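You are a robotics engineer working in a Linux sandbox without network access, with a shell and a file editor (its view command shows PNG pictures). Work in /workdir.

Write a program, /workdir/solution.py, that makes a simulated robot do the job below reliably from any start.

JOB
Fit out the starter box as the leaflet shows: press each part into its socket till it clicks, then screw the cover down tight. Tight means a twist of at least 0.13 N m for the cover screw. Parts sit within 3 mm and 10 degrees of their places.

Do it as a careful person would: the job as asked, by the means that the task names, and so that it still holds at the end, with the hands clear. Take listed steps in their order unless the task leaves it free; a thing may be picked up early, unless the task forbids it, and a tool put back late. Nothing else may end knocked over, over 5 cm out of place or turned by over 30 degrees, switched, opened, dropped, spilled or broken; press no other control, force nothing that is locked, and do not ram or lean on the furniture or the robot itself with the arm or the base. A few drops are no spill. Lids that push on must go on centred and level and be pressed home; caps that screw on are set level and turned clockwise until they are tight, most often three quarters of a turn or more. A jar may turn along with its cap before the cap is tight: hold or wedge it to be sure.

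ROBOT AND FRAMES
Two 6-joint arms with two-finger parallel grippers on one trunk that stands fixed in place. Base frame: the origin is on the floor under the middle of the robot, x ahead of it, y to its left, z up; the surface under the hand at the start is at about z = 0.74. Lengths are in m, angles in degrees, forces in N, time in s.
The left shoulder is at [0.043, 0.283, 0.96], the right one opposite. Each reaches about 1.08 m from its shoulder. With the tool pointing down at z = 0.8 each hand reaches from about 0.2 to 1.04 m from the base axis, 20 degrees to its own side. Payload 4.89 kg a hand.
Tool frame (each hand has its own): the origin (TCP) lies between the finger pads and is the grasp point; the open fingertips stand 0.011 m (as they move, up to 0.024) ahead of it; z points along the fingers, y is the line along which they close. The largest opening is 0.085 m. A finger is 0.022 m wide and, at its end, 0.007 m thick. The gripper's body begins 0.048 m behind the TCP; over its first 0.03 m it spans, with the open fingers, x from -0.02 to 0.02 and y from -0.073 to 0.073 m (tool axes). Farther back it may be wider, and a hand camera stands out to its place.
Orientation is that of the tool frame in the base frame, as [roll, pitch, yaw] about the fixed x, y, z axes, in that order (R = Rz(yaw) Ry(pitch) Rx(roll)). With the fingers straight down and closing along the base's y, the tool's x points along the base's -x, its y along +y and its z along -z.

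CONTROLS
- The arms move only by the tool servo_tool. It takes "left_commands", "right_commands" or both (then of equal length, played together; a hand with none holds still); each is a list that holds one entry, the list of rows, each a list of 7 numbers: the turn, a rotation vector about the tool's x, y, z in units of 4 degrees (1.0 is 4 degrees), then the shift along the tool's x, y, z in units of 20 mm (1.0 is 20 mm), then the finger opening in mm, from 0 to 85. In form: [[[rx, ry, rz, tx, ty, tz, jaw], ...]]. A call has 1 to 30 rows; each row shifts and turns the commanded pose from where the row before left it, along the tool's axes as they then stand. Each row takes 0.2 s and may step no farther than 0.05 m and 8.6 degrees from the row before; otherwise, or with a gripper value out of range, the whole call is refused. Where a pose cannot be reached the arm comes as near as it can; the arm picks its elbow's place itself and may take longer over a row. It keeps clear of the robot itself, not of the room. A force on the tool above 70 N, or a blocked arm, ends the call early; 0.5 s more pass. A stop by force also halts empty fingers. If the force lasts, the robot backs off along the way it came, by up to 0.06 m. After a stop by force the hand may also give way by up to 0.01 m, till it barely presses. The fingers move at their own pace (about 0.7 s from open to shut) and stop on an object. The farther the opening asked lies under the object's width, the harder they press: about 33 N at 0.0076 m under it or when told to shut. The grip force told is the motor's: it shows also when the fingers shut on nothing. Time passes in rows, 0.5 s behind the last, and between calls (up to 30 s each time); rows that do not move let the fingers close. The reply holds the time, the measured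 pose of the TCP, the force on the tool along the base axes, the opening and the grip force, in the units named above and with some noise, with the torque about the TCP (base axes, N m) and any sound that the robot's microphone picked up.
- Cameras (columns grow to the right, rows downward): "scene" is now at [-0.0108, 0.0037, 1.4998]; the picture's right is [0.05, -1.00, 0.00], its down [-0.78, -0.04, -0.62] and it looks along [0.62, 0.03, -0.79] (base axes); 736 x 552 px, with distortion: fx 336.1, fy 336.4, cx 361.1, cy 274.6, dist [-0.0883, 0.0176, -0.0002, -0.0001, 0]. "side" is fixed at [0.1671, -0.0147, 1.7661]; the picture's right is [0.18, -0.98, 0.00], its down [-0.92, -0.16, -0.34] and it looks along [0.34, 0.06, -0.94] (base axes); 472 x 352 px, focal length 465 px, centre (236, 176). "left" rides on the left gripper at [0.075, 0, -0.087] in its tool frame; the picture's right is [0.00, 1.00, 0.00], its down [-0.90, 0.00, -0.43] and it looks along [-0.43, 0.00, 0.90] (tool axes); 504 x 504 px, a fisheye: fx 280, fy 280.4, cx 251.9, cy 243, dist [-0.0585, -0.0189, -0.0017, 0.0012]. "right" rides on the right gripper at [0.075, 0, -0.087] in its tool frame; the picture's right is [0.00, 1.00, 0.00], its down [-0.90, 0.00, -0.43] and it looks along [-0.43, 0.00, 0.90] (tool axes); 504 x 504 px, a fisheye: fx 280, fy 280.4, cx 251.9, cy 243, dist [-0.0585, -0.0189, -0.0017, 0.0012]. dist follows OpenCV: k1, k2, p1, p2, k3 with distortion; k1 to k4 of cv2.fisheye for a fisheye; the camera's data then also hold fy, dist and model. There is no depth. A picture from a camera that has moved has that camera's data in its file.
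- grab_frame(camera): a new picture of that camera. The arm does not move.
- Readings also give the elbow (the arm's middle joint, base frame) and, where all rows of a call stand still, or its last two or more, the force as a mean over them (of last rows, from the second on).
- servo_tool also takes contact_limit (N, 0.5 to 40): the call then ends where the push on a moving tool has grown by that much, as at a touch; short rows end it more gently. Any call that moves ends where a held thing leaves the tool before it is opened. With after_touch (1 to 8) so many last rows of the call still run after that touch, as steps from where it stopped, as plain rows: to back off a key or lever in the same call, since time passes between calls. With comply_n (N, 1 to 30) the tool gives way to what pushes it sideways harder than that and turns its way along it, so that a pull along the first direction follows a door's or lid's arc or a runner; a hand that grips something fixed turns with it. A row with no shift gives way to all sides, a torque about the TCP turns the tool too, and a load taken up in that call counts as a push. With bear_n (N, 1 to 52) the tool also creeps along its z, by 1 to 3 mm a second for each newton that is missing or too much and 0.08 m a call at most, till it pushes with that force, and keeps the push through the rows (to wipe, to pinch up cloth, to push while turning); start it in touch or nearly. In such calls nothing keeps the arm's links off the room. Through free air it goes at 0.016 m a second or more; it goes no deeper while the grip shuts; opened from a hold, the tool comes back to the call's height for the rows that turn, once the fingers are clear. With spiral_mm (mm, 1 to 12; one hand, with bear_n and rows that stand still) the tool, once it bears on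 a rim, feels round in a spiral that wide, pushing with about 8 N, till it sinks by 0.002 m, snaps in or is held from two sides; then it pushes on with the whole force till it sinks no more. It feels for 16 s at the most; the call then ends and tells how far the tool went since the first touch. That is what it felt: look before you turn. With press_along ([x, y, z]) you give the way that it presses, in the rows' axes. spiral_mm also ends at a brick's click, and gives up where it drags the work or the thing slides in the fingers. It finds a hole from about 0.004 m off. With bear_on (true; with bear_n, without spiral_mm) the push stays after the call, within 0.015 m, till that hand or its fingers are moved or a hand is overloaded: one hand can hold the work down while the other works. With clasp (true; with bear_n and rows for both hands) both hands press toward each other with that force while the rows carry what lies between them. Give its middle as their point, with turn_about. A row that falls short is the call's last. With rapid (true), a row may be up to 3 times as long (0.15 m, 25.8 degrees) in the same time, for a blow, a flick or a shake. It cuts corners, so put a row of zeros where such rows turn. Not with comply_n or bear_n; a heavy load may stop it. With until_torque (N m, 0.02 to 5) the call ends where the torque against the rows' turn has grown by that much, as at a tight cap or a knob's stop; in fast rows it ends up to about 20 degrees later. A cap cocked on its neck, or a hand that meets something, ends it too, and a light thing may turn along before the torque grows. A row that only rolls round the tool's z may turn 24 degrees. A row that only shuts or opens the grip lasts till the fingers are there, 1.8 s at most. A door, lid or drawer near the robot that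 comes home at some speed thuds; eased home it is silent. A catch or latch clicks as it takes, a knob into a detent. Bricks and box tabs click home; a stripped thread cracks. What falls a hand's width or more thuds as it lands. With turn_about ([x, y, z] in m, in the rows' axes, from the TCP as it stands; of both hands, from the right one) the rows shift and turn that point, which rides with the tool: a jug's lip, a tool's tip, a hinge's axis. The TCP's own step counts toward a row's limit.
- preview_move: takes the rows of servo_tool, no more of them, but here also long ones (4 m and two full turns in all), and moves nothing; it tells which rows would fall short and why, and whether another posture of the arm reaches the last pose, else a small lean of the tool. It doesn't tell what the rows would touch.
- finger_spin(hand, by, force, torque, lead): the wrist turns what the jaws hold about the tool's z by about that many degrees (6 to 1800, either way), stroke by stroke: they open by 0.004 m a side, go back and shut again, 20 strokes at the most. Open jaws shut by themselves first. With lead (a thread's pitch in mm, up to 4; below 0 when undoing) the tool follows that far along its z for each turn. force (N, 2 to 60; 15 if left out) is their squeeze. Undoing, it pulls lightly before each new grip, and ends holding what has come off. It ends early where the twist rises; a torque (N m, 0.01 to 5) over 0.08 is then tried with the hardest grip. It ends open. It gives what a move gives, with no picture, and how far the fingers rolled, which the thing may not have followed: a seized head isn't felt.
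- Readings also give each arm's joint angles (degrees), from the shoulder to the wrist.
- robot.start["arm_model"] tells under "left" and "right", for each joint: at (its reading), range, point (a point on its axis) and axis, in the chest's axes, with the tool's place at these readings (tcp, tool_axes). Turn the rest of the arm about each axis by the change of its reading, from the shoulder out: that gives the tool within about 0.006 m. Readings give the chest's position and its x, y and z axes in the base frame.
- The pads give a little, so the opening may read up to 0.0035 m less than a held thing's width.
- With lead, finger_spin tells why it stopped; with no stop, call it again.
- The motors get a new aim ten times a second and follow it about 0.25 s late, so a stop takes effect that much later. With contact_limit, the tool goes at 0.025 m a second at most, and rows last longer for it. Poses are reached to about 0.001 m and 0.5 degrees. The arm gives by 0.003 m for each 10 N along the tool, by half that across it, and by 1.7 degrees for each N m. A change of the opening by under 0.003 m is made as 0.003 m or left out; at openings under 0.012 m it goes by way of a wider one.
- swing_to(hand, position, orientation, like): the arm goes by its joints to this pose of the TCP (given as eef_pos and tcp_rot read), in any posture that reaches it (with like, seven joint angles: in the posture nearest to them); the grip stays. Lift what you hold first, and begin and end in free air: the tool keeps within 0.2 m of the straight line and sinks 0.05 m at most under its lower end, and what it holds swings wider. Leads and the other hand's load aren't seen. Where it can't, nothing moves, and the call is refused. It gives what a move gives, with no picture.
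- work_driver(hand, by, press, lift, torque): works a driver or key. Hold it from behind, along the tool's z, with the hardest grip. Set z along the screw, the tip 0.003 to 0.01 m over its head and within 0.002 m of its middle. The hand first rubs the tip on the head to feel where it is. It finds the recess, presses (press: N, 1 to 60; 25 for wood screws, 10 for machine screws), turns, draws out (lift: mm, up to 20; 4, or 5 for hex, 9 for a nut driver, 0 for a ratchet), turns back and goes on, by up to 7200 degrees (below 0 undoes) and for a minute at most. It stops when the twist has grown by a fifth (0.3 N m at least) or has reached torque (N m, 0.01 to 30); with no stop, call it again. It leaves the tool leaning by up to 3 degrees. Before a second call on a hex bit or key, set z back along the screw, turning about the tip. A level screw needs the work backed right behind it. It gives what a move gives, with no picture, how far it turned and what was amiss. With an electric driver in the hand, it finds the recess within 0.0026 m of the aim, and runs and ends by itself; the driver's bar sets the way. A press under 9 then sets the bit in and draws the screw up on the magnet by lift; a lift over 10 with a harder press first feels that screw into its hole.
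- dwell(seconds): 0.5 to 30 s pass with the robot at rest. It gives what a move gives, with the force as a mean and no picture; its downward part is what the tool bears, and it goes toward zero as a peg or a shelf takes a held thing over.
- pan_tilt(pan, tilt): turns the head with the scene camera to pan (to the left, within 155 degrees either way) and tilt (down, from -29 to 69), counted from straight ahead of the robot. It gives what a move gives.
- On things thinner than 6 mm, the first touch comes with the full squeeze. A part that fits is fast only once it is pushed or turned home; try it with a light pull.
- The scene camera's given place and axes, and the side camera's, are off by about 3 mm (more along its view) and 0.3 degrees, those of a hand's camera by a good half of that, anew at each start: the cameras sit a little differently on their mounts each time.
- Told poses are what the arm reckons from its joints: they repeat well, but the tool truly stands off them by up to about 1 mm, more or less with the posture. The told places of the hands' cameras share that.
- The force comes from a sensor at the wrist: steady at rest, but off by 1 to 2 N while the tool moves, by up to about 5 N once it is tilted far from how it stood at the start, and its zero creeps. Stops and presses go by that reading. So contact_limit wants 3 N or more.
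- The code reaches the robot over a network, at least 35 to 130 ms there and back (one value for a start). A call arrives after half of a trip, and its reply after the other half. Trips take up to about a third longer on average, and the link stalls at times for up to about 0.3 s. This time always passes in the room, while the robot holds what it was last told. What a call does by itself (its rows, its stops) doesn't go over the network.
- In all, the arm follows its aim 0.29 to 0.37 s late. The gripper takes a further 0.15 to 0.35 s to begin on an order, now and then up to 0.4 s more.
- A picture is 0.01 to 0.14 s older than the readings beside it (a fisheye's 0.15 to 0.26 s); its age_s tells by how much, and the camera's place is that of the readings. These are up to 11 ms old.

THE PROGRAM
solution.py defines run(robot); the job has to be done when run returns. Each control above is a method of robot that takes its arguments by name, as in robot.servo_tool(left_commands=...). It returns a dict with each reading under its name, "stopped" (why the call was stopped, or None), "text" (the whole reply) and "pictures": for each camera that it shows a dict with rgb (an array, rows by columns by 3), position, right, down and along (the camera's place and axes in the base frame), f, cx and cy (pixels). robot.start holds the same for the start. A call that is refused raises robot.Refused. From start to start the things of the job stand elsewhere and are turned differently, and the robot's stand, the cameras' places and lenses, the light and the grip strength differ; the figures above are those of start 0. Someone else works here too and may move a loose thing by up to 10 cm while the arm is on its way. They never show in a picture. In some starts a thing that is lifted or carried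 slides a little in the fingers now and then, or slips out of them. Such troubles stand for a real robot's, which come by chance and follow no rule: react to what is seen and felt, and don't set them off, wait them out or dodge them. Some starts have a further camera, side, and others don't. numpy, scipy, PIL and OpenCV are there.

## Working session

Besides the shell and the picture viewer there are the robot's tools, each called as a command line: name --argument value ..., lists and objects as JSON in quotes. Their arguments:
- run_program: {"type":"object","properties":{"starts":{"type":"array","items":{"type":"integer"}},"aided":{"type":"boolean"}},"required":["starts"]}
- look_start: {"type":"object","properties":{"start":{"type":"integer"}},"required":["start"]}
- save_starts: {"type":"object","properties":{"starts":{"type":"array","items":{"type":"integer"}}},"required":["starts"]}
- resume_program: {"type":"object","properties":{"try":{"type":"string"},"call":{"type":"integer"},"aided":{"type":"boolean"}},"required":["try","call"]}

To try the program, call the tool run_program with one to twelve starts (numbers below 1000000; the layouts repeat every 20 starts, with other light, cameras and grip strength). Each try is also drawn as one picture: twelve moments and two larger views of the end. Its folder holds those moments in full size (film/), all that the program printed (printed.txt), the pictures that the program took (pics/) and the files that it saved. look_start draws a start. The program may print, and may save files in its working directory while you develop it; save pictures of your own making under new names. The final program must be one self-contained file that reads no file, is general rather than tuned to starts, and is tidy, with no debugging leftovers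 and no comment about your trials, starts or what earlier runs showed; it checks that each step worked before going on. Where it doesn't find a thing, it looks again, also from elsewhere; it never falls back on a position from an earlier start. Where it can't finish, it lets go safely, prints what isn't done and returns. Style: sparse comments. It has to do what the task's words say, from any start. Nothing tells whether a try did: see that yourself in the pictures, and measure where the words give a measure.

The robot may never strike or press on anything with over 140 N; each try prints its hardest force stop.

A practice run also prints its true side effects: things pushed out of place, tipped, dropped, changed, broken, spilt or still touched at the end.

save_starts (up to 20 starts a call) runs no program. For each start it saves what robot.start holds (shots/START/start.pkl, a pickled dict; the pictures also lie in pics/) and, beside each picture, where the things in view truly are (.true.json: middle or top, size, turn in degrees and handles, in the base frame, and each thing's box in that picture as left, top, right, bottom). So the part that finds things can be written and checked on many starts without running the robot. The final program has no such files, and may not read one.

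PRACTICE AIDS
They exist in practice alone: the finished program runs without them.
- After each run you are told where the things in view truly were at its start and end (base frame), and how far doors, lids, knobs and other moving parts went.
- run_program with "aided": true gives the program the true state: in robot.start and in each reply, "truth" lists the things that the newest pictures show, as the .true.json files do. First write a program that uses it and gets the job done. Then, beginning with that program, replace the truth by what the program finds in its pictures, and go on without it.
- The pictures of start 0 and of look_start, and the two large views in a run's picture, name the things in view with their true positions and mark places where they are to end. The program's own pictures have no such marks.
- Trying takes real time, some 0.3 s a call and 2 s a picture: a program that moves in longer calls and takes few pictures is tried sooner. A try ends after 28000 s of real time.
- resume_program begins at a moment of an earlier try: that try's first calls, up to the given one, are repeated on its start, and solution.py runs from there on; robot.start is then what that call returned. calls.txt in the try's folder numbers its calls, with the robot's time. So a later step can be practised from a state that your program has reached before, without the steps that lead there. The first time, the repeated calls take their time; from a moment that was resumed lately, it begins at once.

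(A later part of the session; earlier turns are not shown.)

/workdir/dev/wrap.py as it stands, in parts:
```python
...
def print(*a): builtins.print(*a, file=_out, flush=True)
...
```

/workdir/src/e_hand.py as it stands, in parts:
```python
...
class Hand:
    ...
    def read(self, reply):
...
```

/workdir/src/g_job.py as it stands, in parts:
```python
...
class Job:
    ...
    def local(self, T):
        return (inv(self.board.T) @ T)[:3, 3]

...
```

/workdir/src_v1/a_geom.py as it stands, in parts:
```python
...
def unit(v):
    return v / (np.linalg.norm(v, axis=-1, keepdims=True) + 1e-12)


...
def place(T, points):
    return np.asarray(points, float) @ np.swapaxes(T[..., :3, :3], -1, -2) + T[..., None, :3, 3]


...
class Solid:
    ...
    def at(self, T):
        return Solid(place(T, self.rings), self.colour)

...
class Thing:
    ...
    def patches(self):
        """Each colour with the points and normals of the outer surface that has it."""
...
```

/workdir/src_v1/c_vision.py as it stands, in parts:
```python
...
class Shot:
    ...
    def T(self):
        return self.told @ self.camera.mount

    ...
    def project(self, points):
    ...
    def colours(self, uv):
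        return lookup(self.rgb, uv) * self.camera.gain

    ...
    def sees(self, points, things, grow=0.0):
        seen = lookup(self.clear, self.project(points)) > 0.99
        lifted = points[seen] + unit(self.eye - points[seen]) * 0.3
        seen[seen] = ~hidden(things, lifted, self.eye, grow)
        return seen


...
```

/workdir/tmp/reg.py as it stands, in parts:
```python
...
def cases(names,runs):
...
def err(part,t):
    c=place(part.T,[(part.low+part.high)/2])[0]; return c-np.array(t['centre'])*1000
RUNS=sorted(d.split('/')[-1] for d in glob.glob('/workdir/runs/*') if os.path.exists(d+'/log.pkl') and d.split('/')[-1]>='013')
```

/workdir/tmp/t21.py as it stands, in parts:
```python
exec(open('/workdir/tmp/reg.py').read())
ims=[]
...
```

```bash
cd /workdir && cat src/e_hand.py src/f_plan.py
```

```text
# ---------------------------------------------------------------- hands

DOWN = np.diag([-1.0, 1, -1])
LENS = np.array([75, 0, -87])
WIDE = 85


class Setback(Exception):
    """A step did not go as it was meant to."""


def tool(heading, tilt=0):
    """Fingers down with the camera looking towards the heading, then tilted about the closing line."""
    return turn(heading * Z) @ DOWN @ turn(tilt * Y)


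def tip(width):
    """How far the fingertips stand ahead of the TCP."""
    return np.sqrt(55 ** 2 - (width / 2 - 6.6) ** 2) - 30.7


@cache
def gripper(width, spare=0):
    """The hand's solids, the fingers' first, when it is open by spare on each side of that width."""
    end, inner = tip(width), width / 2 + spare

    def finger(*levels):
        return Solid([[(x, inner, end - back), (x, inner + thick, end - back), (-x, inner + thick, end - back), (-x, inner, end - back)]
                      for back, x, thick in levels], None)

    pieces = [finger((6, 11, 7), (0, 11, 7)), finger((20, 11, 15), (6, 11, 13.5)), finger((48, 14, 31), (20, 11, 15))]
    return [piece.at(T) for piece in pieces for T in HALF_TURN] + [
        box(40, 2 * inner + 26, -48, end - 38), slab([(-95, 40, 128 + inner / 2), (-48, 40, 128 + inner / 2), (end - 48, 28, 2 * inner + 62)]),
        rod(40, -240, -95, n=12), box(36, 36, -120, -85, at=(83, 0)), box(30, 44, -124, -87, at=(-42, 0))]


@cache
def feelers(width, spare, rough):
    """Points on the hand, and the margin that each should keep."""
    rows = []
    for k, solid in enumerate(gripper(width, spare)):
        step, margin = (3.5, 0) if k < 4 else (6, 1) if k < 7 else (12, 5) if k != 8 else (20, 8)
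        points = solid.corners if rough else np.vstack([solid.corners, solid.skin(step)[0], solid.wire(step * 0.8)[:, 0]])
        rows.append(np.c_[points, [margin] * len(points)])
    rows = np.vstack(rows)
    return rows[:, :3], rows[:, 3]


class Hand:
    def __init__(self, robot, side):
        self.robot, self.side, self.sign = robot, side, 1 if side == 'right' else -1
        self.root = 1000 * (np.array(robot.start['arm_model'][side]['point'][0]) + robot.start['chest position'])
        self.home = pose((360, -440 * self.sign, self.root[2] + 90), DOWN)
        self.camera, self.jaw, self.held, self.hold, self.clicked = Camera(), WIDE, None, None, False
        self.read(robot.start)

    def read(self, reply):
        R = Rotation.from_euler('xyz', reply[self.side + '_tcp_rot'], degrees=True).as_matrix()
        self.T = pose(1000 * np.array(reply[self.side + '_eef_pos']), R)
        self.width, self.stopped = 1000 * reply[self.side + '_gripper_width'], reply.get('stopped')
        heard = str(reply.get('heard') or '')
        if 'snap' in heard or 'pop' in heard:
            self.clicked = heard.rfind('snap') > heard.rfind('pop')
        if self.held:
            self.held.T = self.T @ inv(self.hold)

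    def parked(self):
        return np.linalg.norm((self.T - self.home)[:3, 3]) < 20

    def wrist(self, p, z):
        """The wrist's middle, the normal of the arm's plane and the direction of the wrist's link."""
        middle = p - 242 * z
        x, y = np.moveaxis(middle - self.root, -1, 0)[:2]
        heading = np.arctan2(y, x) - self.sign * np.arcsin(127 / np.maximum(np.hypot(x, y), 127))
        across = np.stack([-np.sin(heading), np.cos(heading), 0 * heading], -1)
        return middle, across, unit(np.cross(z, across))

    def twist(self, T):
        link = self.wrist(T[..., :3, 3], T[..., :3, 2])[2]
        return np.arctan2((link * T[..., :3, 1]).sum(-1), -(link * T[..., :3, 0]).sum(-1))

    def ease(self, T):
        """Positive where the arm reaches the pose, up to 1 where it does so easily."""
        middle, across, link = self.wrist(T[..., :3, 3], T[..., :3, 2])
        stretch = np.linalg.norm(middle - 100 * link - 127 * self.sign * across - self.root, axis=-1)
        folded = -self.sign * (T[..., :3, 2] * across).sum(-1)
        return np.min([(790 - stretch) / 50, (stretch - 190) / 50, (168 - np.degrees(abs(self.twist(T)))) / 25,
                       (-T[..., 2, 2] - 0.45) * 20, (0.8 - folded) * 15], 0).clip(None, 1)

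    def room(self, T, things, width, spare=0, rough=False, most=6):
        """The least clearance of hand and wrist at these poses."""
        points, margin = feelers(width, spare, rough)
        middle, across, link = self.wrist(T[..., :3, 3], T[..., :3, 2])
        joints = np.stack([middle, middle - 100 * link, middle - 100 * link - 127 * self.sign * across], -2)
        return np.minimum((gap(things, place(T, points), most + 8) - margin).min(-1), gap(things, joints, most + 70).min(-1) - 70).clip(None, most)

    def path(self, a, b, step=45, degrees=8):
        """Poses from a to b that start and stop gently and never wind the wrist through its limit."""
        n, first, last = 1, self.twist(a), self.twist(b)
        while True:
            u = (1 - np.cos(np.linspace(0, np.pi, n + 1)))[:, None] / 2
            p, z = a[:3, 3] + u * (b - a)[:3, 3], unit(a[:3, 2] + u * (b - a)[:3, 2])
            link, twist = self.wrist(p, z)[2], first + u * (last - first)
            x = -link * np.cos(twist) - np.cross(z, link) * np.sin(twist)
            poses = pose(p, np.stack([x, np.cross(z, x), z], -1))
            excess = max(np.linalg.norm(np.diff(p, axis=0), axis=1).max() / step, angle(poses[1:], poses[:-1]).max() / degrees)
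            if excess <= 1:
                return list(poses[1:])
            n = max(n + 1, int(n * min(excess, 4)))

    def run(self, poses, **options):
        last = self.T
        for i in range(0, len(poses), 30):
            rows = []
            for T in poses[i:i + 30]:
                step, last = inv(last) @ T, T
                rows.append(np.r_[Rotation.from_matrix(step[:3, :3]).as_rotvec(degrees=True) / 4, step[:3, 3] / 20, self.jaw].tolist())
            self.read(self.robot.servo_tool(**{self.side + '_commands': [rows]}, **options))
            if self.held and self.width < self.held.gripped - 5:
                self.held.last, self.held.T, self.held = self.held.T, None, None
                raise Setback('it slipped out of the fingers')
            if self.stopped:
                if not options:
                    raise Setback(self.stopped)
                break

    def go(self, *stops, exact=False):
        poses, last = [], self.T
        for T in stops:
            poses += self.path(last, T, *((30, 6) if self.held else ()))
            last = T
        self.run(poses + [last] * 2)
        for _ in range(3):
            off = np.linalg.norm((self.T - last)[:3, 3]) + angle(self.T, last)
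            if off < (0.5 if exact else 4):
                return
            self.run(self.path(self.T, last) + [last] * 2)
        if off > 4:
            raise Setback('the arm fell short')

    def lower(self, T, limit=4):
        """Go gently to the pose or to a touch. Returns how far short of it the hand stopped."""
        start = self.T
        count = int(np.linalg.norm((T - start)[:3, 3]) / 2.5) + 1
        self.run([pose(start[:3, 3] + u * (T - start)[:3, 3], T[:3, :3]) for u in np.linspace(0, 1, count + 1)[1:]], contact_limit=limit)
        return (self.T - T)[2, 3]

    def bear(self, force, **options):
        """Push straight down with that force."""
        self.run([self.T] * 6, bear_n=force, press_along=(-self.T[2, :3]).tolist(), **options)

    def set_jaw(self, opening):
        if opening != self.jaw:
            self.jaw = opening
            self.run([self.T])

    def picture(self):
        return self.robot.grab_frame(camera=self.side)['pictures'][self.side]

    def check_hold(self, picture):
        """See whether the held part has slid down in the fingers, and allow for it."""
        part, shots, results = self.held, [Shot(picture, self.camera)], []
        expected, fingers = part.T, Thing('fingers', gripper(part.gripped, 0.5)[:4], self.T)
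        for part.T in raised(expected, -np.arange(0, 16, 3.0)[:, None]):
            results.append((refine(part, shots, [fingers], [0.3, 0.5, 1.5, 1, 2, 1], (3, 2, 2), axes=self.T[:3, :3]), part.T))
        share, slid = max(results, key=lambda r: r[0])
        part.T = slid if share > results[0][0] + 0.15 else expected
        self.hold = inv(part.T) @ self.T


# ---------------------------------------------------------------- planning a grip

# hold: the tool's pose in the part's frame. goal: the part's pose when it is put down.
Move = namedtuple('Move', 'hold width goal merit')
FINGERTIPS = grid(np.arange(-15, 16, 3), [0], np.arange(-24, 24.1, 1.5))
LEAST_ROOM = 0.8


def pinches(part):
    """The tool's axes in the part's frame for each way to pinch it from above, the width there and the patch that is touched."""
    grip, up = part.solids[0], part.T[2, :3]
    closings = [Z, -Z, X, -X, Y, -Y]
    if part.round:
        closings[2:] = FULL_TURN[:, :3, :3] @ (unit(np.cross(Z, up)) if abs(up[2]) < 0.99 else Y)
    skin, normals = grip.skin(1.5)
    for y in closings:
        half = (grip.corners @ y).max()
        if abs(y @ up) < 0.6 and half < 28:
            z, touched = X if y[2] else -Z, skin @ y > half - 0.45
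            for R in turn(np.arange(0, 360, 7.5)[:, None] * y) @ np.c_[np.cross(y, z), y, z]:
                if R[:, 2] @ up < -0.45:
                    yield R, round(2 * half), skin[touched], np.linalg.norm(normals[touched], axis=1)


def lift_line(pick):
    """The way out of a grip: as nearly straight up as the closing line allows."""
    return unit(Z - pick[2, 1] * pick[:3, 1])


def rough_moves(hand, part, others, goals):
    """Moves that pass a rough check, each with its merit but for the room, and the most room that it may have."""
    for R, width, patch, area in pinches(part):
        places, merits = goals(R)
        if not len(places):
            continue
        offset = (patch @ R)[None] - FINGERTIPS[:, None]
        size = np.sqrt(((abs(offset[..., 0]) < 10) & (offset[..., 2] < -1) & (offset[..., 2] > -36)) @ area)
        holds = pose((FINGERTIPS - tip(width) * Z) @ R.T, R)
        picks = part.T @ holds
        ease = hand.ease(picks)
        keep = np.flatnonzero((size > 6) & (ease > 0))
        keep = keep[hand.room(picks[keep], [part], width, 2.5, True) > 1]
        room = hand.room(picks[keep], others, width, 2.5, True)
        keep, room = keep[room > LEAST_ROOM], room[room > LEAST_ROOM]
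        easy = np.minimum(ease[keep], hand.ease(places[:, None] @ holds[keep]))
        k, j = np.nonzero(easy > 0)
        i = keep[j]
        puts = places[k] @ holds[i]
        variety = RNG.normal(0, 0.1 + 0.4 * part.mishaps, len(places))
        merit = (merits[k] + variety[k] + easy[k, j] + 0.25 * np.minimum(size[i], 18)
                 - 0.04 * abs(FINGERTIPS[i, 0]) - 1.5 * (picks[i, 2, 2] + puts[:, 2, 2]) - 3 * abs(picks[i, 2, 1]))
        room = np.minimum(room[j], hand.room(puts, others, width, 2, True, 4))
        for n in np.flatnonzero(room > LEAST_ROOM):
            yield Move(holds[i[n]], width, places[k[n]], merit[n]), room[n]


def plan(hand, part, others, goals):
    """The best move, or None. goals(R) gives places for the part, and their merits, if the tool's axes in its frame are R."""
    best = None
    for move, bound in sorted(rough_moves(hand, part, others, goals), key=lambda o: -o[0].merit - o[1])[:3000]:
        least = max(LEAST_ROOM, best.merit - move.merit + 0.05 if best else 0)
        if bound <= least:
            break
        room = pick_room(hand, part, others, part.T @ move.hold, move.width, 2.5)
        if room > least:
            room = min(room, hand.room(move.goal @ move.hold, others, move.width, 2, most=4))
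        if room > least:
            best = move._replace(merit=move.merit + room)
    return best


def pick_room(hand, part, others, pick, width, spare):
    poses = pose(np.array([[0], [8], [20]]) * lift_line(pick)) @ pick
    if hand.room(pick, [part], width, spare) < 1:
        return 0
    return hand.room(poses, others, width, spare).min()


def widest(room):
    """How far to open each finger, given the room that an opening leaves."""
    least = room(2.5)
    return max(spare for spare in (2.5, 4, 6, 8) if room(spare) >= min(least, 0.6 * spare) - 0.3)
```

```bash
cd /workdir && cat src/g_job.py
```

```text
# ---------------------------------------------------------------- the job

SPARE_SPOTS = [(-175, y) for y in (-120, -30, -210, 60, -300, 150)]
SEARCH_SPOTS = [(25, -60), (25, -330), (-170, -60), (-170, -330), (25, 245), (-170, 245)]
FOUND = 0.26
TWIST = 0.18


class Job:
    def __init__(self, robot):
        self.robot = robot
        self.hands = self.left, self.right = Hand(robot, 'left'), Hand(robot, 'right')
        self.board, self.base = Thing('board', board_solids()), Thing('base', base_solids())
        self.leaflet, self.trunk = Thing('leaflet', leaflet_solids()), Thing('trunk', [box(400, 500, 0, 1300)], np.eye(4))
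        self.fuses, self.plugs, self.cover, self.screws = fuses(), plugs(), cover(), screws()
        self.parts, self.cloth = [*self.fuses, *self.plugs, self.cover, *self.screws], []

    def things(self, *without):
        everything = (self.board, self.base, self.leaflet, self.trunk, *self.cloth, *self.parts)
        return [t for t in everything if t.T is not None and t not in without]

    def local(self, T):
        return (inv(self.board.T) @ T)[:3, 3]

    # moving about

    def travel(self, hand, T, exact=False):
        """Go to the pose by the lowest way that is clear."""
        things, start = self.things(hand.held), hand.T
        width = hand.held.gripped if hand.held else round(hand.jaw)
        for height in (None, *(max(start[2, 3], T[2, 3]) + np.arange(0, 200, 20))):
            a, b = (start, T) if height is None else (raised(U, height - U[2, 3]) for U in (start, T))
            poses = np.array([a, *hand.path(a, b, 25, 12)])
            room = hand.room(poses, things, width, most=12).min()
            if hand.held:
                room = min(room, gap(things, place(poses @ inv(hand.hold), hand.held.shell()), 12).min())
            if room >= 10:
                break
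        hand.go(*([T] if height is None else [a, b, T]), exact=exact)

    def turn_to(self, hand):
        """Park the other hand, so that this one has the bench to itself."""
        for other in self.hands:
            if other is not hand and not other.parked():
                self.travel(other, other.home)
        return hand

    def nearer(self, point):
        """The hand for work at that point: the right one where it reaches with ease."""
        far = np.linalg.norm((point - self.right.root)[:2]) > 800 or (point - self.board.T[:3, 3])[1] > 80
        return self.left if far and point[1] > 0 else self.right

    # looking

    def look(self, hand, choices):
        """A list with the shot from the first of these poses that can be taken up; empty if there is none."""
        for T in choices:
            if hand.ease(T) > 0 and hand.room(T, self.things(), WIDE, most=12) >= 10:
                hand.set_jaw(WIDE)
                self.travel(hand, T)
                return [Shot(hand.picture(), hand.camera, True)]
        return []

    def look_from(self, hand, stations):
        """Shots with the camera at these places over the board: x, y, z, heading, tilt."""
        shots = []
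        for *at, heading, tilt in stations:
            poses = [self.board.T @ pose(at - R @ LENS + (-back, 0, back / 2), R)
                     for back in (0, 40, 80) for R in [tool(heading, tilt)]]
            shots += self.look(hand, poses)
        return shots

    def overview(self, hand, x, y):
        return self.look_from(hand, [(x, y + 100, 250, -90, 0), (x + 65, y, 250, 0, 0), (x - 135, y, 250, 0, 0), (x, y - 100, 250, 90, 0)])

    def base_views(self, hand):
        return self.look_from(hand, [(0, -30, 190, 90, 0), (-110, 0, 170, 0, -20), (0, 0, 190, 0, 25), (0, 40, 190, -90, 0)])

    def close_ups(self, hand, part):
        """Shots from four sides, two of them facing the ends of a part that lies."""
        target, others = part.T[:3, 3], self.things(part)
        axis = part.T[:3, 2] if abs(part.T[2, 2]) < 0.8 else part.T[:3, 0] + part.T[:3, 1]
        points = place(part.T, part.solids[0].corners * 0.8)

        def choices(heading):
            for tilt, distance in ((-20, 165), (-20, 200), (-5, 170), (-5, 210), (10, 200), (10, 250)):
                for aside in (0, 25, -25):
                    R = tool(heading + aside, tilt)
                    eye = target - distance * R @ turn(-31 * Y) @ Z
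                    if hidden(others, points, eye).mean() < 0.6:
                        yield pose(eye - R @ LENS, R)

        headings = np.degrees(np.arctan2(axis[1], axis[0])) + np.arange(0, 360, 90)
        twists = np.array([hand.twist(pose(target, tool(h))) for h in headings])
        order = np.argsort(twists if hand.twist(hand.T) < 0 else -twists)
        return [shot for k in order for shot in self.look(hand, choices(headings[k]))]

    def area(self, x0, x1, y0, y1, heights, step=6):
        x, y, z = self.board.T[:3, 3]
        return x + np.arange(x0, x1, step), y + np.arange(y0, y1, step), z + np.array(heights)

    def find_board(self):
        for hand in self.hands:
            hand.go(hand.home)
        level = self.right.root[2] - 220
        for aim in (None, (0, 55), (20, 50), (-20, 50)):
            if aim:
                self.robot.pan_tilt(pan=aim[0], tilt=aim[1])
            shots = [Shot(self.robot.grab_frame(camera='scene')['pictures']['scene'], Camera())]
            balance(shots, grid(np.arange(260, 380, 10), np.arange(-200, 200, 20), [level]), [], 'table')
            self.board.T = pose((600, 50, level - TABLE))
            if scan(self.board, shots, (160, 260, 18), 20) > 0.3 and filling(self.board, shots[0], [])[1] > 0.4:
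                self.leaflet.T = self.board.T @ pose((290, 0, TABLE))
                scan(self.leaflet, shots, (45, 135, 12), 15)
                return
        raise Setback('the board was not found')

    def find_base(self, hand):
        """Find the base from several sides, which also shows how the hand's camera sits."""
        for _ in range(3):
            shots = self.base_views(hand)
            wood = place(self.board.T, np.vstack([grid(np.arange(85, 130, 8), np.arange(-150, 150, 10), [0]),
                                                  grid(np.arange(-30, 80, 8), [-160, -140, 140, 160], [0])]))
            balance(shots, wood, self.things(), 'wood')
            self.base.T, hand.camera.mount = self.board.T, np.eye(4)
            scan(self.base, shots, (35, 35, 6), 7, np.array([1, 1, 1, 0, 0, 1]))
            if refine(self.base, shots, [], [5, 5, 3, 0, 0, 2], (6, 5, 4, 3, 2, 2, 2), calibrate=True) > 0.45:
                self.board.T = self.base.T
                return shots
        raise Setback('the base was not found')

    def survey(self):
        self.find_board()
        self.find_base(self.left)
        self.cover.last = self.board.T @ pose(self.cover.stand - self.cover.low[2] * Z)
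        self.identify(self.cover, self.overview(self.left, *self.cover.stand[:2]))
        near = self.find_base(self.turn_to(self.right))
        shots = self.overview(self.right, 25, -60) + self.overview(self.right, 25, -330)
        self.leaflet.T = raised(self.leaflet.T, self.board.T[2, 3] + TABLE - self.leaflet.T[2, 3])
        scan(self.leaflet, near + shots, (30, 30, 6), 10)
        for part, at in zip(self.fuses, CRADLES):
            part.T = self.board.T @ pose((*at, 11), turn(90 * Y))
        for part in self.screws:
            part.T = self.board.T @ pose(part.stand - part.low[2] * Z)
        for part in sorted(self.plugs, key=lambda p: p.solids[0].colour in ('white', 'black', 'grey')):
            part.last = self.board.T @ pose((25, -250, 0))
            if search(part, shots, self.things(part), self.area(-260, 260, -480, 300, range(-9, 30, 9))) < 0.3:
                part.T = None
        self.cloth = heaps(shots, self.things(), self.area(-300, 320, -680, -300, [TABLE + 8], 5), 45)

    def identify(self, part, shots, wide=False):
        """Work out the part's pose from shots of where it was last, or with wide of anywhere near. Returns whether it is there."""
        others = self.things(part)
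        part.last = part.last if part.T is None else part.T
        if part is self.cover:
            part.T = part.last if not wide else pose((*part.last[:2, 3], self.board.T[2, 3] + 72), part.last[:3, :3])
            good = len(shots) > 1 and fit_cover(part, shots, others) > 0.4
        else:
            if wide:
                x, y, _ = self.local(part.last)
                good = search(part, shots, others, self.area(x - 190, x + 190, y - 190, y + 190, range(-9, 100, 9))) > 0.3
            else:
                good = fit(part, shots, others, part.last[:3, 3]) > FOUND
            if good:
                orient(part, shots, others)
                settle(part, shots, others)
        if not good:
            part.T = None
        return good

    def loose_near(self, part, reach):
        """The other loose parts within reach of this one, the nearest first."""
        def distance(other):
            return gap([other], part.T[None, :3, 3], reach)[0]

        loose = [p for p in self.things(part) if p in self.parts and not p.seated]
        return sorted((p for p in loose if distance(p) < reach), key=distance)

    def missing(self, part, shots):
        """Whether the shots show the part's place without it."""
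        part.body.T = part.T
        seen = match(part.body, shots, self.things(part))
        return seen is not None and seen < 0.22

    def hunt(self, part):
        """Look for a part that is not where it was: round there first, then all over the bench."""
        origin = part.last
        for x, y in [self.local(origin)[:2], *SEARCH_SPOTS]:
            part.last = pose(place(self.board.T, [(x, y, 0)])[0], origin[:3, :3])
            shots = self.overview(self.turn_to(self.nearer(part.last[:3, 3])), x, y)
            if len(shots) > 1 and self.identify(part, shots, wide=True):
                return
        part.last = origin
        raise Setback('it was not found')

    def locate(self, part):
        """Get the part's exact pose, and check that its neighbours are still in their places. Returns the hand for it."""
        for _ in range(4):
            if part.T is None:
                self.hunt(part)
            hand = self.turn_to(self.nearer(part.T[:3, 3]))
            shots = self.close_ups(hand, part)
            if self.identify(part, shots) and np.linalg.norm((part.T - part.last)[:3, 3]) < 25:
                for other in self.loose_near(part, 130):
                    if other is not self.cover and self.missing(other, shots):
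                        self.identify(other, shots, wide=True)
                return hand
        raise Setback('it could not be made out')

    def in_place(self, part, above):
        """Whether the part stands over its seat, no higher than that above it."""
        seats = self.base.T @ part.seat @ part.twins
        off = (part.T - seats[0])[:3, 3]
        return np.linalg.norm(off[:2]) < 3.5 and -9 < off[2] < above and angle(seats, part.T).min() < 14

    # handling

    def seats(self, part, lean):
        poses = self.base.T @ part.seat @ part.twins

        def goals(R):
            upright = -poses[:, 2, :3] @ R[:, 2] > np.cos(np.radians(lean))
            return poses[upright], np.zeros(upright.sum())

        return goals

    def rests(self, part):
        """Places to put the part down: upright on its stand or the free table if that can be done, else lying."""
        spots = place(self.board.T, [(x, y, TABLE) for x, y in SPARE_SPOTS])
        room = gap(self.things(part, self.board, self.trunk), spots + 10 * Z, 70)
        spot = spots[np.argmax(room - 0.01 * np.arange(len(spots)))]
        stand = place(self.board.T, [part.stand])[0] if part.stand else spot

        def goals(R):
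            y, poses, merits = R[:, 1], [], []
            crosswise = abs(y[2]) < 0.5
            sides = [np.cross(y, Z), np.cross(Z, y)] if crosswise else [part.T[2, :3]] if part.round else [X, -X, Y, -Y]
            ways = [(Z, stand, 8)] if crosswise and part not in self.fuses else []
            closings = [(Y, 0), (-Y, 0)]
            if part is not self.cover:
                ways += [(unit(u - (u @ y) * y), spot, 0) for u in sides]
                closings += [(X, 0.3), (-X, 0.3)]
            for up, at, merit in ways:
                for closing, liking in closings if R[:, 2] @ up < -0.45 else ():
                    turned = np.c_[np.cross(closing, Z), closing, Z] @ np.c_[np.cross(y, up), y, up].T
                    poses.append(pose(at - (part.corners @ up).min() * Z, turned))
                    merits.append(merit + liking)
            return np.array(poses), np.array(merits)

        return goals

    def choose(self, hand, part, goals):
        """The best move; the fingers may brush a cloth if there is no other way."""
        move = plan(hand, part, self.things(part), goals)
        if not move and gap(self.cloth, part.T[None, :3, 3], 60) < 60:
            move = plan(hand, part, self.things(part, *self.cloth), goals)
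        return move

    def check_unmoved(self, part, shot):
        body, others = part.body, self.things(part)
        body.T = part.T
        if filling(body, shot, others)[0] > 0.4:
            share = refine(body, [shot], others, FLAT * 3, (5, 4, 3, 2))
            if np.linalg.norm((body.T - part.T)[:3, 3]) > 4 or share < 0.15 or filling(body, shot, others)[1] < 0.22:
                raise Setback('it has been moved')

    def grip(self, hand, part, move):
        pick = part.T @ move.hold
        line = lift_line(pick)
        hovers = [pose(height * line) @ pick for height in (45, 60, 80, 110, 140)]
        shots = self.look(self.turn_to(hand), hovers)
        if shots:
            self.check_unmoved(part, shots[0])
        opening = move.width + 2 * widest(lambda s: pick_room(hand, part, self.things(part, *self.cloth), pick, move.width, s))
        hand.set_jaw(opening)
        if not shots:
            self.travel(hand, hovers[0])
        hand.go(pose(35 * line) @ pick, exact=True)
        if hand.lower(pick, 6) > 2.5:
            raise Setback('something is in the way of the fingers')
        if hand.stopped:
            hand.go(raised(hand.T, 1))
        hand.set_jaw(0)
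        if abs(hand.width - move.width + 1) > 3:
            hand.set_jaw(opening)
            raise Setback('the grip missed')
        hand.hold, part.gripped = move.hold @ pose((inv(pick) @ hand.T)[:3, 3] * (1, 0, 1)), move.width

    def pick_up(self, hand, part, move):
        self.grip(hand, part, move)
        hand.held, free = part, pose(12 * lift_line(hand.T)) @ hand.T
        hand.go(free, raised(free, 25))

    def let_go(self, hand):
        part, hand.held = hand.held, None
        hand.set_jaw(part.gripped + 2 * widest(lambda s: hand.room(hand.T, self.things(part), part.gripped, s)))
        hand.go(pose(45 * lift_line(hand.T)) @ hand.T)

    def set_down(self, hand, goal):
        put = goal @ hand.hold
        self.travel(hand, raised(put, 35))
        hand.go(raised(put, 18))
        hand.lower(raised(put, -8), 3)
        self.let_go(hand)

    def set_aside(self, hand, part):
        """Put the part on the free table, upright if possible. Returns whether there was a way to."""
        move = self.choose(hand, part, self.rests(part))
        if move:
            self.pick_up(hand, part, move)
            self.set_down(hand, move.goal)
        return bool(move)

    def make_room(self, part):
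        for other in self.loose_near(part, 70):
            if other is not self.cover and self.set_aside(self.locate(other), other):
                return
        raise Setback('there is no room to grip it')

    def follow_base(self, shots):
        """The base has some play in its frame: fit it anew, and what is seated in it goes along."""
        before = self.base.T
        if refine(self.base, shots, self.things(self.base, self.board), [1.5, 1.5, 0, 0, 0, 0.7], (4, 3, 2, 2)) < 0.3:
            self.base.T = before
        for part in self.parts:
            if part.seated:
                part.T = self.base.T @ inv(before) @ part.T

    def bring_in(self, hand, part, goal):
        """Lower the held part into its place till it touches. Returns how far short of home that is."""
        seat = inv(self.base.T) @ goal
        heights = np.arange(0, 120, 2.0)
        clear = gap(self.things(part), place(raised(goal, heights[:, None]), part.shell())).min(1) > 4
        entry = heights[np.flatnonzero(~clear).max(initial=0) + 1]
        if part is not self.cover:
            self.travel(hand, raised(goal @ hand.hold, entry + 65) @ pose(-45 * X))
            picture = hand.picture()
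            hand.check_hold(picture)
            self.follow_base([Shot(picture, hand.camera, False)])
        put = self.base.T @ seat @ hand.hold
        self.travel(hand, raised(put, entry + 25))
        hand.go(raised(put, entry + 10), exact=True)
        return hand.lower(raised(put, -7)) - 7

    def press_fuse(self, hand, fuse):
        """Press the fuse into its clips with the shut fingertips."""
        poses = self.base.T @ pose(fuse.seat[:3, 3] + (fuse.half[0] + tip(0)) * Z, [tool(90), tool(-90)])
        T = poses[np.argmax(hand.room(poses, self.things(fuse), 0) + hand.ease(poses))]
        self.travel(hand, raised(T, 40))
        hand.set_jaw(0)
        hand.go(raised(T, 14), exact=True)
        if not 1.5 < hand.lower(raised(T, -5)) < 12:
            raise Setback('it does not lie in its clips')
        hand.bear(28)
        hand.go(raised(hand.T, 45))

    def press_plug(self, hand, part):
        """Feel the held plug into its socket and press it home. A round one is also turned till its key finds the slot."""
        hand.bear(25, spiral_mm=3)
        start = part.T
        for twist in (0, 2.5, -2.5, 5, -5) if part.round and len(part.twins) == 1 else (0,):
            if not hand.clicked:
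                if twist:
                    free = raised(start, 2)
                    hand.go(pose(free[:3, 3], part.T[:3, :3]) @ hand.hold, nudged(free, np.r_[0, 0, 0, twist * Z]) @ hand.hold)
                hand.bear(30 if twist else 36)

    def install(self, hand, part, move):
        self.pick_up(hand, part, move)
        hand.clicked = False
        high = self.bring_in(hand, part, move.goal)
        if part in self.plugs:
            self.press_plug(hand, part)
        elif high > 2.5:
            hand.bear(10, spiral_mm=3)
        if part in self.screws and hand.T[2, 2] < -0.998 and self.in_place(part, 2.5):
            return self.tighten(hand, part)
        self.let_go(hand)
        if part in self.fuses and not hand.clicked:
            self.press_fuse(hand, part)
        if hand.clicked and part in self.fuses + self.plugs:
            part.seated, part.T = True, move.goal

    def tighten(self, hand, screw):
        """Turn the gripped screw down till the twist is reached."""
        hand.held = None
        for _ in range(2):
            hand.read(self.robot.finger_spin(hand=hand.side, by=1800, force=15, torque=TWIST, lead=1.0))
            if hand.stopped:
                break
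        screw.tight, hand.jaw = 'twist' in (hand.stopped or ''), max(hand.width, 30)
        screw.T = raised(self.base.T @ screw.seat, -4)
        hand.go(raised(hand.T, 45))

    def advance(self, part):
        """Look at the part and take the next step towards its being home."""
        hand = self.locate(part)
        if part is self.cover and self.in_place(part, 2):
            part.seated = True
        elif part in self.screws and self.in_place(part, 3):
            part.seated = part.tight and self.in_place(part, -2.5)
            if not part.seated:
                part.T = pose(part.T[:3, 3], self.base.T[:3, :3])
                move = self.choose(hand, part, self.seats(part, part.lean))
                if not move:
                    raise Setback('there is no room to turn it')
                self.grip(hand, part, move)
                self.tighten(hand, part)
        else:
            for lean in (part.lean, 50) if part in self.screws else (part.lean,):
                for worker in sorted(self.hands, key=lambda h: h is not hand):
                    move = self.choose(worker, part, self.seats(part, lean))
                    if move:
                        return self.install(worker, part, move)
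            if not self.set_aside(hand, part):
                self.make_room(part)

    def recover(self):
        """Get the hands free and empty."""
        for hand in self.hands:
            if self.local(hand.T)[2] < 140:
                hand.go(raised(hand.T, 40))
            if hand.held:
                places, merits = self.rests(hand.held)(hand.hold[:3, :3])
                self.set_down(hand, places[np.argmax(merits + 20 * np.minimum(hand.ease(places @ hand.hold), 0.2))])

    def fit_in(self, part):
        upset = False
        for _ in range(14):
            try:
                if upset:
                    self.recover()
                upset = False
                self.advance(part)
                if part.seated:
                    return
            except (Setback, self.robot.Refused) as why:
                print(f'{part.name}: {why}')
                upset, part.mishaps = True, part.mishaps + 1
        raise Setback(f'the {part.name} could not be put in')

    def inspect(self):
        """Look the fitted base over before it is covered."""
        shots = self.base_views(self.turn_to(self.left))
        self.follow_base(shots)
        for part in self.fuses + self.plugs:
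            if self.missing(part, shots):
                self.locate(part)
                if not self.in_place(part, 3):
                    part.seated = False
                    self.fit_in(part)

    def work(self):
        self.survey()
        for part in self.parts:
            if part is self.cover:
                self.inspect()
            self.fit_in(part)


def run(robot):
    job = Job(robot)
    try:
        job.work()
        job.turn_to(None)
    except Exception as why:
        print(f'Stopped: {why}')
        try:
            job.recover()
            job.turn_to(None)
        except Exception as why:
            print(f'The hands could not be cleared: {why}')
    undone = [part.name for part in job.parts if not part.seated]
    print('Not done: ' + ', '.join(undone) if undone else 'All parts are in and the cover is screwed down.')
```

```bash
cd /workdir && cat build.sh dev/wrap.py tmp/rep.py tmp/reg.py tmp/common.py tmp/sum.sh tmp/sub.py; ls runs tmp
```

```text
cd /workdir; cat src/*.py > solution.py; [ "$1" = final ] || cat dev/wrap.py $1 >> solution.py; python -c "import ast;ast.parse(open('solution.py').read())"; wc -l solution.py


# ================================================================ DEV ONLY
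import pickle, time, traceback, builtins
_out = open('log.txt', 'w')
def print(*a): builtins.print(*a, file=_out, flush=True)
np.set_printoptions(linewidth=200, suppress=True, precision=1)
LOG = {'pics': [], 'truth': {}, 'job': None, 'events': []}
NAMES = {'fuse': 'cartridge fuse', 'breaker': 'overload breaker', 'capacitor': 'start capacitor', 'relay': 'start relay', 'cover': 'starter cover', 'screw': 'cover screw', 'base': 'starter base'}
_read, _picture = Hand.read, Hand.picture
def _note(reply):
    if reply.get('truth'): LOG['truth'] = reply['truth']
    LOG['t'] = reply.get('time') or LOG.get('t', 0)
def read(self, reply):
    _read(self, reply); _note(reply)
    self.heard = str(reply.get('heard') or ''); self.force = np.array(reply[self.side + '_wrist_force']); LOG['text'] = reply.get('text')
    if self.stopped or self.heard:
        print('      t%.0f %s %s F%s w%.1f | %s | %s' % (LOG['t'], self.side[0], LOG['job'].local(self.T) if LOG['job'] and LOG['job'].board.T is not None else '', self.force, self.width, (self.stopped or '').replace('the force on the tool changed by as much as was asked', 'TOUCH').replace('stopped at row', '')[:60], self.heard))
def picture(self):
    o = self.robot.grab_frame(camera=self.side); _note(o); p = o['pictures'][self.side]
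    LOG['pics'].append(dict(p, truth=o.get('truth'), tool=self.T, jaw=self.jaw, side=self.side, held=self.held and self.held.name, hold=self.hold)); return p
Hand.read, Hand.picture = read, picture
def against(part):
    if part.T is None: return 'none'
    s = '%s up%s' % (LOG['job'].local(part.T), np.round(part.T[2, :3], 1))
    c = np.vstack([x.corners for x in part.solids]); c = place(part.T, [(c.min(0) + c.max(0)) / 2])[0]
    ts = [t for t in LOG['truth'] if t['name'] == NAMES.get(part.name, part.name)]
    if ts:
        t = min(ts, key=lambda t: np.linalg.norm(np.array(t['centre']) * 1000 - c))
        s += ' err%s tilt %.0f/%s' % (c - np.array(t['centre']) * 1000, np.degrees(np.arccos(np.clip(part.T[2, 2], -1, 1))), t.get('tilt'))
    return s
def state():
    j = LOG['job']
    return dict(T={i: t.T for i, t in enumerate([j.board, j.base, j.leaflet] + j.parts)}, seated=[p.seated for p in j.parts], cloth=[(c.solids[0].rings, c.T) for c in j.cloth],
                cams=[(h.camera.mount, h.camera.gain) for h in j.hands], n=len(LOG['pics']), hands=[h.T for h in j.hands])
def traced(name, show):
    old = getattr(Job, name)
    def new(self, *a, **k):
        LOG['job'] = self; t0 = time.process_time(); before = state()
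        try:
            r = old(self, *a, **k)
        finally:
            LOG['events'].append((name, [self.parts.index(x) for x in a if isinstance(x, Part)], before, state()))
        if r is not None or name != 'choose': print('  t%.0f #%d %s %s (%.0fs)' % (LOG.get('t', 0), len(LOG['pics']), name, show(self, r, *a), time.process_time() - t0)); return r
    setattr(Job, name, new)
def _tilt(T): return np.degrees(np.arccos(np.clip(-T[2, 2], -1, 1)))
_fit = fit
def fit(part, *a):
    LOG['q'] = q = _fit(part, *a); return q
traced('find_base', lambda j, r, h: '%s mount %s %s' % (j.base.T[:3, 3], h.camera.mount[:3, 3], [np.array(t['centre']) * 1000 for t in LOG['truth'] if t['name'] == 'starter base']))
traced('survey', lambda j, r: 'lost %s cloth %s' % ([p.name for p in j.parts if p.T is None], [j.local(c.T) for c in j.cloth]))
traced('identify', lambda j, r, p, shots, *a: '%s n%d %s q%.2f ev%.2f %s' % (p.name, len(shots), r, LOG.get('q', 0), evidence(p, p.T, shots, j.things(p)) if r else 0, against(p)))
traced('choose', lambda j, m, h, p, g: m and 'w%d merit %.1f tilt %.0f>%.0f up%s hold%s room %.1f %.1f' % (m.width, m.merit, _tilt(p.T @ m.hold), _tilt(m.goal @ m.hold), m.goal[2, :3], m.hold[:3, 3] + tip(m.width) * m.hold[:3, 2], pick_room(h, p, j.things(p), p.T @ m.hold, m.width, 2.5), h.room(m.goal @ m.hold, j.things(p), m.width, 2)))
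traced('grip', lambda j, r, h, p, m: '%s w%.1f' % (h.side, h.width))
traced('follow_base', lambda j, r, s: '%s | %s' % (j.local(j.base.T), [against(h.held) for h in j.hands if h.held]))
traced('bring_in', lambda j, r, h, p, g: 'high %.1f' % r)
traced('install', lambda j, r, h, p, g: 'SEATED' if p.seated else 'NOT SEATED' if p in j.fuses + j.plugs else '')
traced('inspect', lambda j, r: '')
_missing = Job.missing
def missing(self, part, shots):
    r = _missing(self, part, shots); m = match(part.body, shots, self.things(part))
    if m is not None and m < 0.35: print('MISSING' if r else '  weak', part.name, '%.2f' % m, against(part))
    return r
Job.missing = missing
_hold = Hand.check_hold
def check_hold(self, picture):
    before = self.held.T; _hold(self, picture)
    if np.abs(self.held.T - before).max() > 0.01: print('SLID', self.held.name, (self.held.T - before)[:3, 3], '%.1f' % angle(self.held.T, before))
Hand.check_hold = check_hold
_fit_cover = fit_cover
def fit_cover(*a):
    LOG['q'] = q = _fit_cover(*a); return q
_work = Job.work
def work(self):
    try: _work(self)
    except Exception:
        print(traceback.format_exc()[-1500:]); raise
Job.work = work
class Setback(Exception):
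    def __init__(self, why):
        super().__init__(why + (' :: ' + str(LOG.get('text'))[:600].replace('\n', ' ') if 'short' in why else ''))
_run = run
def run(robot):
    _run(robot)
    for p in LOG['pics']:
        p['rgb'] = cv2.imencode('.png', p['rgb'])[1]
    pickle.dump((LOG['pics'], LOG['events'], {k: v for k, v in robot.start.items() if k != 'pictures'}), open('log.pkl', 'wb'))
    builtins.print('seated', ''.join('x' if p.seated else '-' for p in LOG['job'].parts))
import os; os.environ['MODS']='abcdefg'
exec(open('/workdir/tmp/common.py').read())
class Rep:
    def __init__(s,run):
        s.pics,s.events,s.start=pickle.load(open('/workdir/runs/%s/log.pkl'%run,'rb'))
    def job(s,st):
        class Rb: start=s.start
        j=Job(Rb)
        for i,t in enumerate([j.board,j.base,j.leaflet]+j.parts): t.T=st['T'][i]
        for p,x in zip(j.parts,st['seated']): p.seated=x; p.last=p.T
        j.cloth=[Thing('cloth',[Solid(r,None)],T) for r,T in st['cloth']]
        for h,(m,g),T in zip(j.hands,st['cams'],st['hands']): h.camera.mount,h.camera.gain,h.T=m,g,T
        s.j=j; return j
    def pic(s,i):
        p=dict(s.pics[i]); p['rgb']=cv2.imdecode(p['rgb'],1); return p
    def shot(s,i,mask=True):
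        p=s.pic(i); return Shot(p,getattr(s.j,p['side']).camera,(p['jaw']==85) if mask else None)
    def at(s,name,n):
        return [e for e in s.events if e[0]==name and e[3]['n']==n][0]
tl=lambda T:np.degrees(np.arccos(np.clip(-T[2,2],-1,1)))
exec(open('/workdir/tmp/rep.py').read())
import re,glob
NAMES = {'fuse': 'cartridge fuse', 'breaker': 'overload breaker', 'capacitor': 'start capacitor', 'relay': 'start relay', 'cover': 'starter cover', 'screw': 'cover screw'}
def cases(names,runs):
    for run in runs:
        r=Rep(run); L=[l for l in open('/workdir/runs/%s/log.txt'%run) if ' identify ' in l and l.startswith('  t')]
        E=[e for e in r.events if e[0]=='identify']; seen={}
        for e,l in zip(E,L):
            ns=int(re.search(r' n(\d+) ',l).group(1)); n=e[3]['n']; j=r.job(e[2]); part=j.parts[e[1][0]]
            if part.name not in names or ns<2: continue
            seen[e[1][0]]=seen.get(e[1][0],0)+1
            if seen[e[1][0]]>(9 if part.name=='screw' else 99): continue
            ts=[t for p in r.pics[n-ns:n] for t in p['truth'] or [] if t['name']==NAMES.get(part.name,part.name)]
            ref=part.T if part.T is not None else e[3]['T'][3+e[1][0]]
            if not ts: continue
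            t=min(ts[::-1],key=lambda t:np.linalg.norm(np.array(t['centre'])*1000-ref[:3,3])) if ref is not None else ts[-1]
            yield run,n,r,j,part,[r.shot(i) for i in range(n-ns,n)],t,part.T is None,l
def err(part,t):
    c=place(part.T,[(part.low+part.high)/2])[0]; return c-np.array(t['centre'])*1000
RUNS=sorted(d.split('/')[-1] for d in glob.glob('/workdir/runs/*') if os.path.exists(d+'/log.pkl') and d.split('/')[-1]>='013')
import pickle,sys,time,os
exec(''.join(open('/workdir/src/'+f).read() for f in sorted(os.listdir('/workdir/src')) if f[0] in os.environ.get('MODS','abcd')))
np.set_printoptions(linewidth=200,suppress=True,precision=2)
def load(k):
    A,L,S=pickle.load(open('/workdir/data/s%d.pkl'%k,'rb'))
    T={t['name']:t for p in A for t in p['truth']}
    O=np.array(T['starter base']['centre'])*1000;O[2]=757
    return A,L,S,T,O
def crop(shot,c,size,n,things=(),others=()):
    z=unit(c-shot.eye); x=unit(np.cross(z,Z+1e-3*X)); y=np.cross(z,x)
    u=(np.arange(n)-n/2+.5)*size/n
    im=np.clip(shot.colours(shot.project(c+u[None,:,None]*x+u[:,None,None]*y)),0,255).astype(np.uint8).copy()
    for t in things:
        P,_=visible_edges(t,shot,[o for o in others if o is not t])
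        d=P-shot.eye; q=shot.eye+d*((c-shot.eye)@z/(d@z))[:,None]-c
        for a,b in zip(q@x,q@y): cv2.circle(im,(int((a/size*n+n/2-.5)*16),int((b/size*n+n/2-.5)*16)),12,(255,0,255),-1,cv2.LINE_AA,4)
    return im
def sheet(ims,cols,name='tmp/a.png'):
    ims=list(ims)
    while len(ims)%cols: ims.append(ims[0]*0)
    cv2.imwrite('/workdir/'+name,np.vstack([np.hstack(ims[i:i+cols]) for i in range(0,len(ims),cols)])[...,::-1])
def label(im,s):
    return cv2.putText(np.ascontiguousarray(im),str(s),(3,14),0,0.45,(0,255,255),1)
for d in runs/$1_start*; do echo "== $d"; grep -n -E "^[a-zA-Z]|NOT SEATED|  weak|False" $d/log.txt | grep -v "All parts are in" | cut -c1-${2:-150} | head -n ${3:-12}; done
def sub(f, *pairs):
    s=open(f).read()
    for a,b in zip(pairs[::2],pairs[1::2]):
        assert s.count(a)==1,(f,a,s.count(a))
        s=s.replace(a,b)
    open(f,'w').write(s)
runs:
002_start3
003_start2
004_start4
005_start3
006_start3
007_start2
008_start2
009_start2
010_start0
010_start1
010_start2
010_start3
010_start4
010_start5
010_start6
010_start7
010_start8
010_start9
011_start10
011_start11
011_start12
011_start13
011_start14
011_start15
011_start16
011_start17
011_start18
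011_start19
012_start2
013_start0
013_start1
013_start2
013_start3
014_start4
014_start5
014_start6
014_start7
014_start8
014_start9

tmp:
a.png
b.png
both.sh
c.png
cal2.npy
cal2L.npy
cals.pkl
col.py
colours.pkl
common.py
g0.png
g10.png
gt.py
gt0.pkl
gt10.pkl
leaf0.png
leaf1.png
leaf2.png
leaf3.png
m0.png
m1.png
o1
o2
poses0.pkl
reg.py
rep.py
sub.py
sum.sh
t1.py
t10.py
t11.py
t12.py
t13.py
t14.py
t15.py
t16.py
t17.py
t18.py
t19.py
t2.py
t20.py
t21.py
t3.py
t4.py
t5.py
t6.py
t7.py
t8.py
t9.py
v.py
```

```bash
cd /workdir && cat > tmp/t22.py <<'E'
exec(open('/workdir/tmp/reg.py').read())
rows=[]
for run,n,r,j,part,shots,t,wide,l in cases(['cover'],RUNS):
    if ' True ' not in l: continue
    e=r.at('identify',n); part.T=e[3]['T'][3+j.parts.index(part)]
    if part.T is None or np.abs(err(part,t)).max()>6: continue
    b=part.body; b.T=part.T
    for s in shots:
        for colour,p,nn in b.patches():
            P=place(b.T,p); N=unit(nn@b.T[:3,:3].T); f=(N*unit(s.eye-P)).sum(1)
            k=(f>0.45)&s.sees(P,[])
            if k.any(): rows.append(np.c_[s.colours(s.project(P[k])),N[k,2],[j.local(part.T)[2]]*k.sum()])
rows=np.vstack(rows); print(len(rows))
for nm,k in (('top',rows[:,3]>0.9),('side',abs(rows[:,3])<0.2)):
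  for w,kk in (('stand',rows[:,4]<80),('base',rows[:,4]>80)):
    c=rows[k&kk,:3]; print(nm,w,len(c),np.percentile(c[:,1],[2,10,30,50,70,90,98]),'R/G',np.percentile(c[:,0]/c[:,1],[5,25,50,75,95]),'B/G',np.percentile(c[:,2]/c[:,1],[5,25,50,75,95]))
E
python tmp/t22.py
```

```text
53487
top stand 32674 [129.22 166.52 188.12 202.57 215.67 238.5  262.74] R/G [0.99 1.01 1.01 1.02 1.03] B/G [0.91 0.94 0.95 0.96 0.98]
top base 9503 [144.34 155.16 179.18 188.28 198.57 213.11 224.36] R/G [0.99 1.   1.01 1.01 1.03] B/G [0.91 0.94 0.95 0.96 0.98]
side stand 3943 [100.41 108.8  118.36 127.73 141.64 159.26 173.39] R/G [1.01 1.03 1.05 1.07 1.08] B/G [0.81 0.89 0.9  0.91 0.92]
side base 1170 [ 87.35  98.41 107.85 114.36 120.26 128.83 144.76] R/G [0.97 0.99 1.   1.02 1.04] B/G [0.88 0.91 0.92 0.94 0.95]
```

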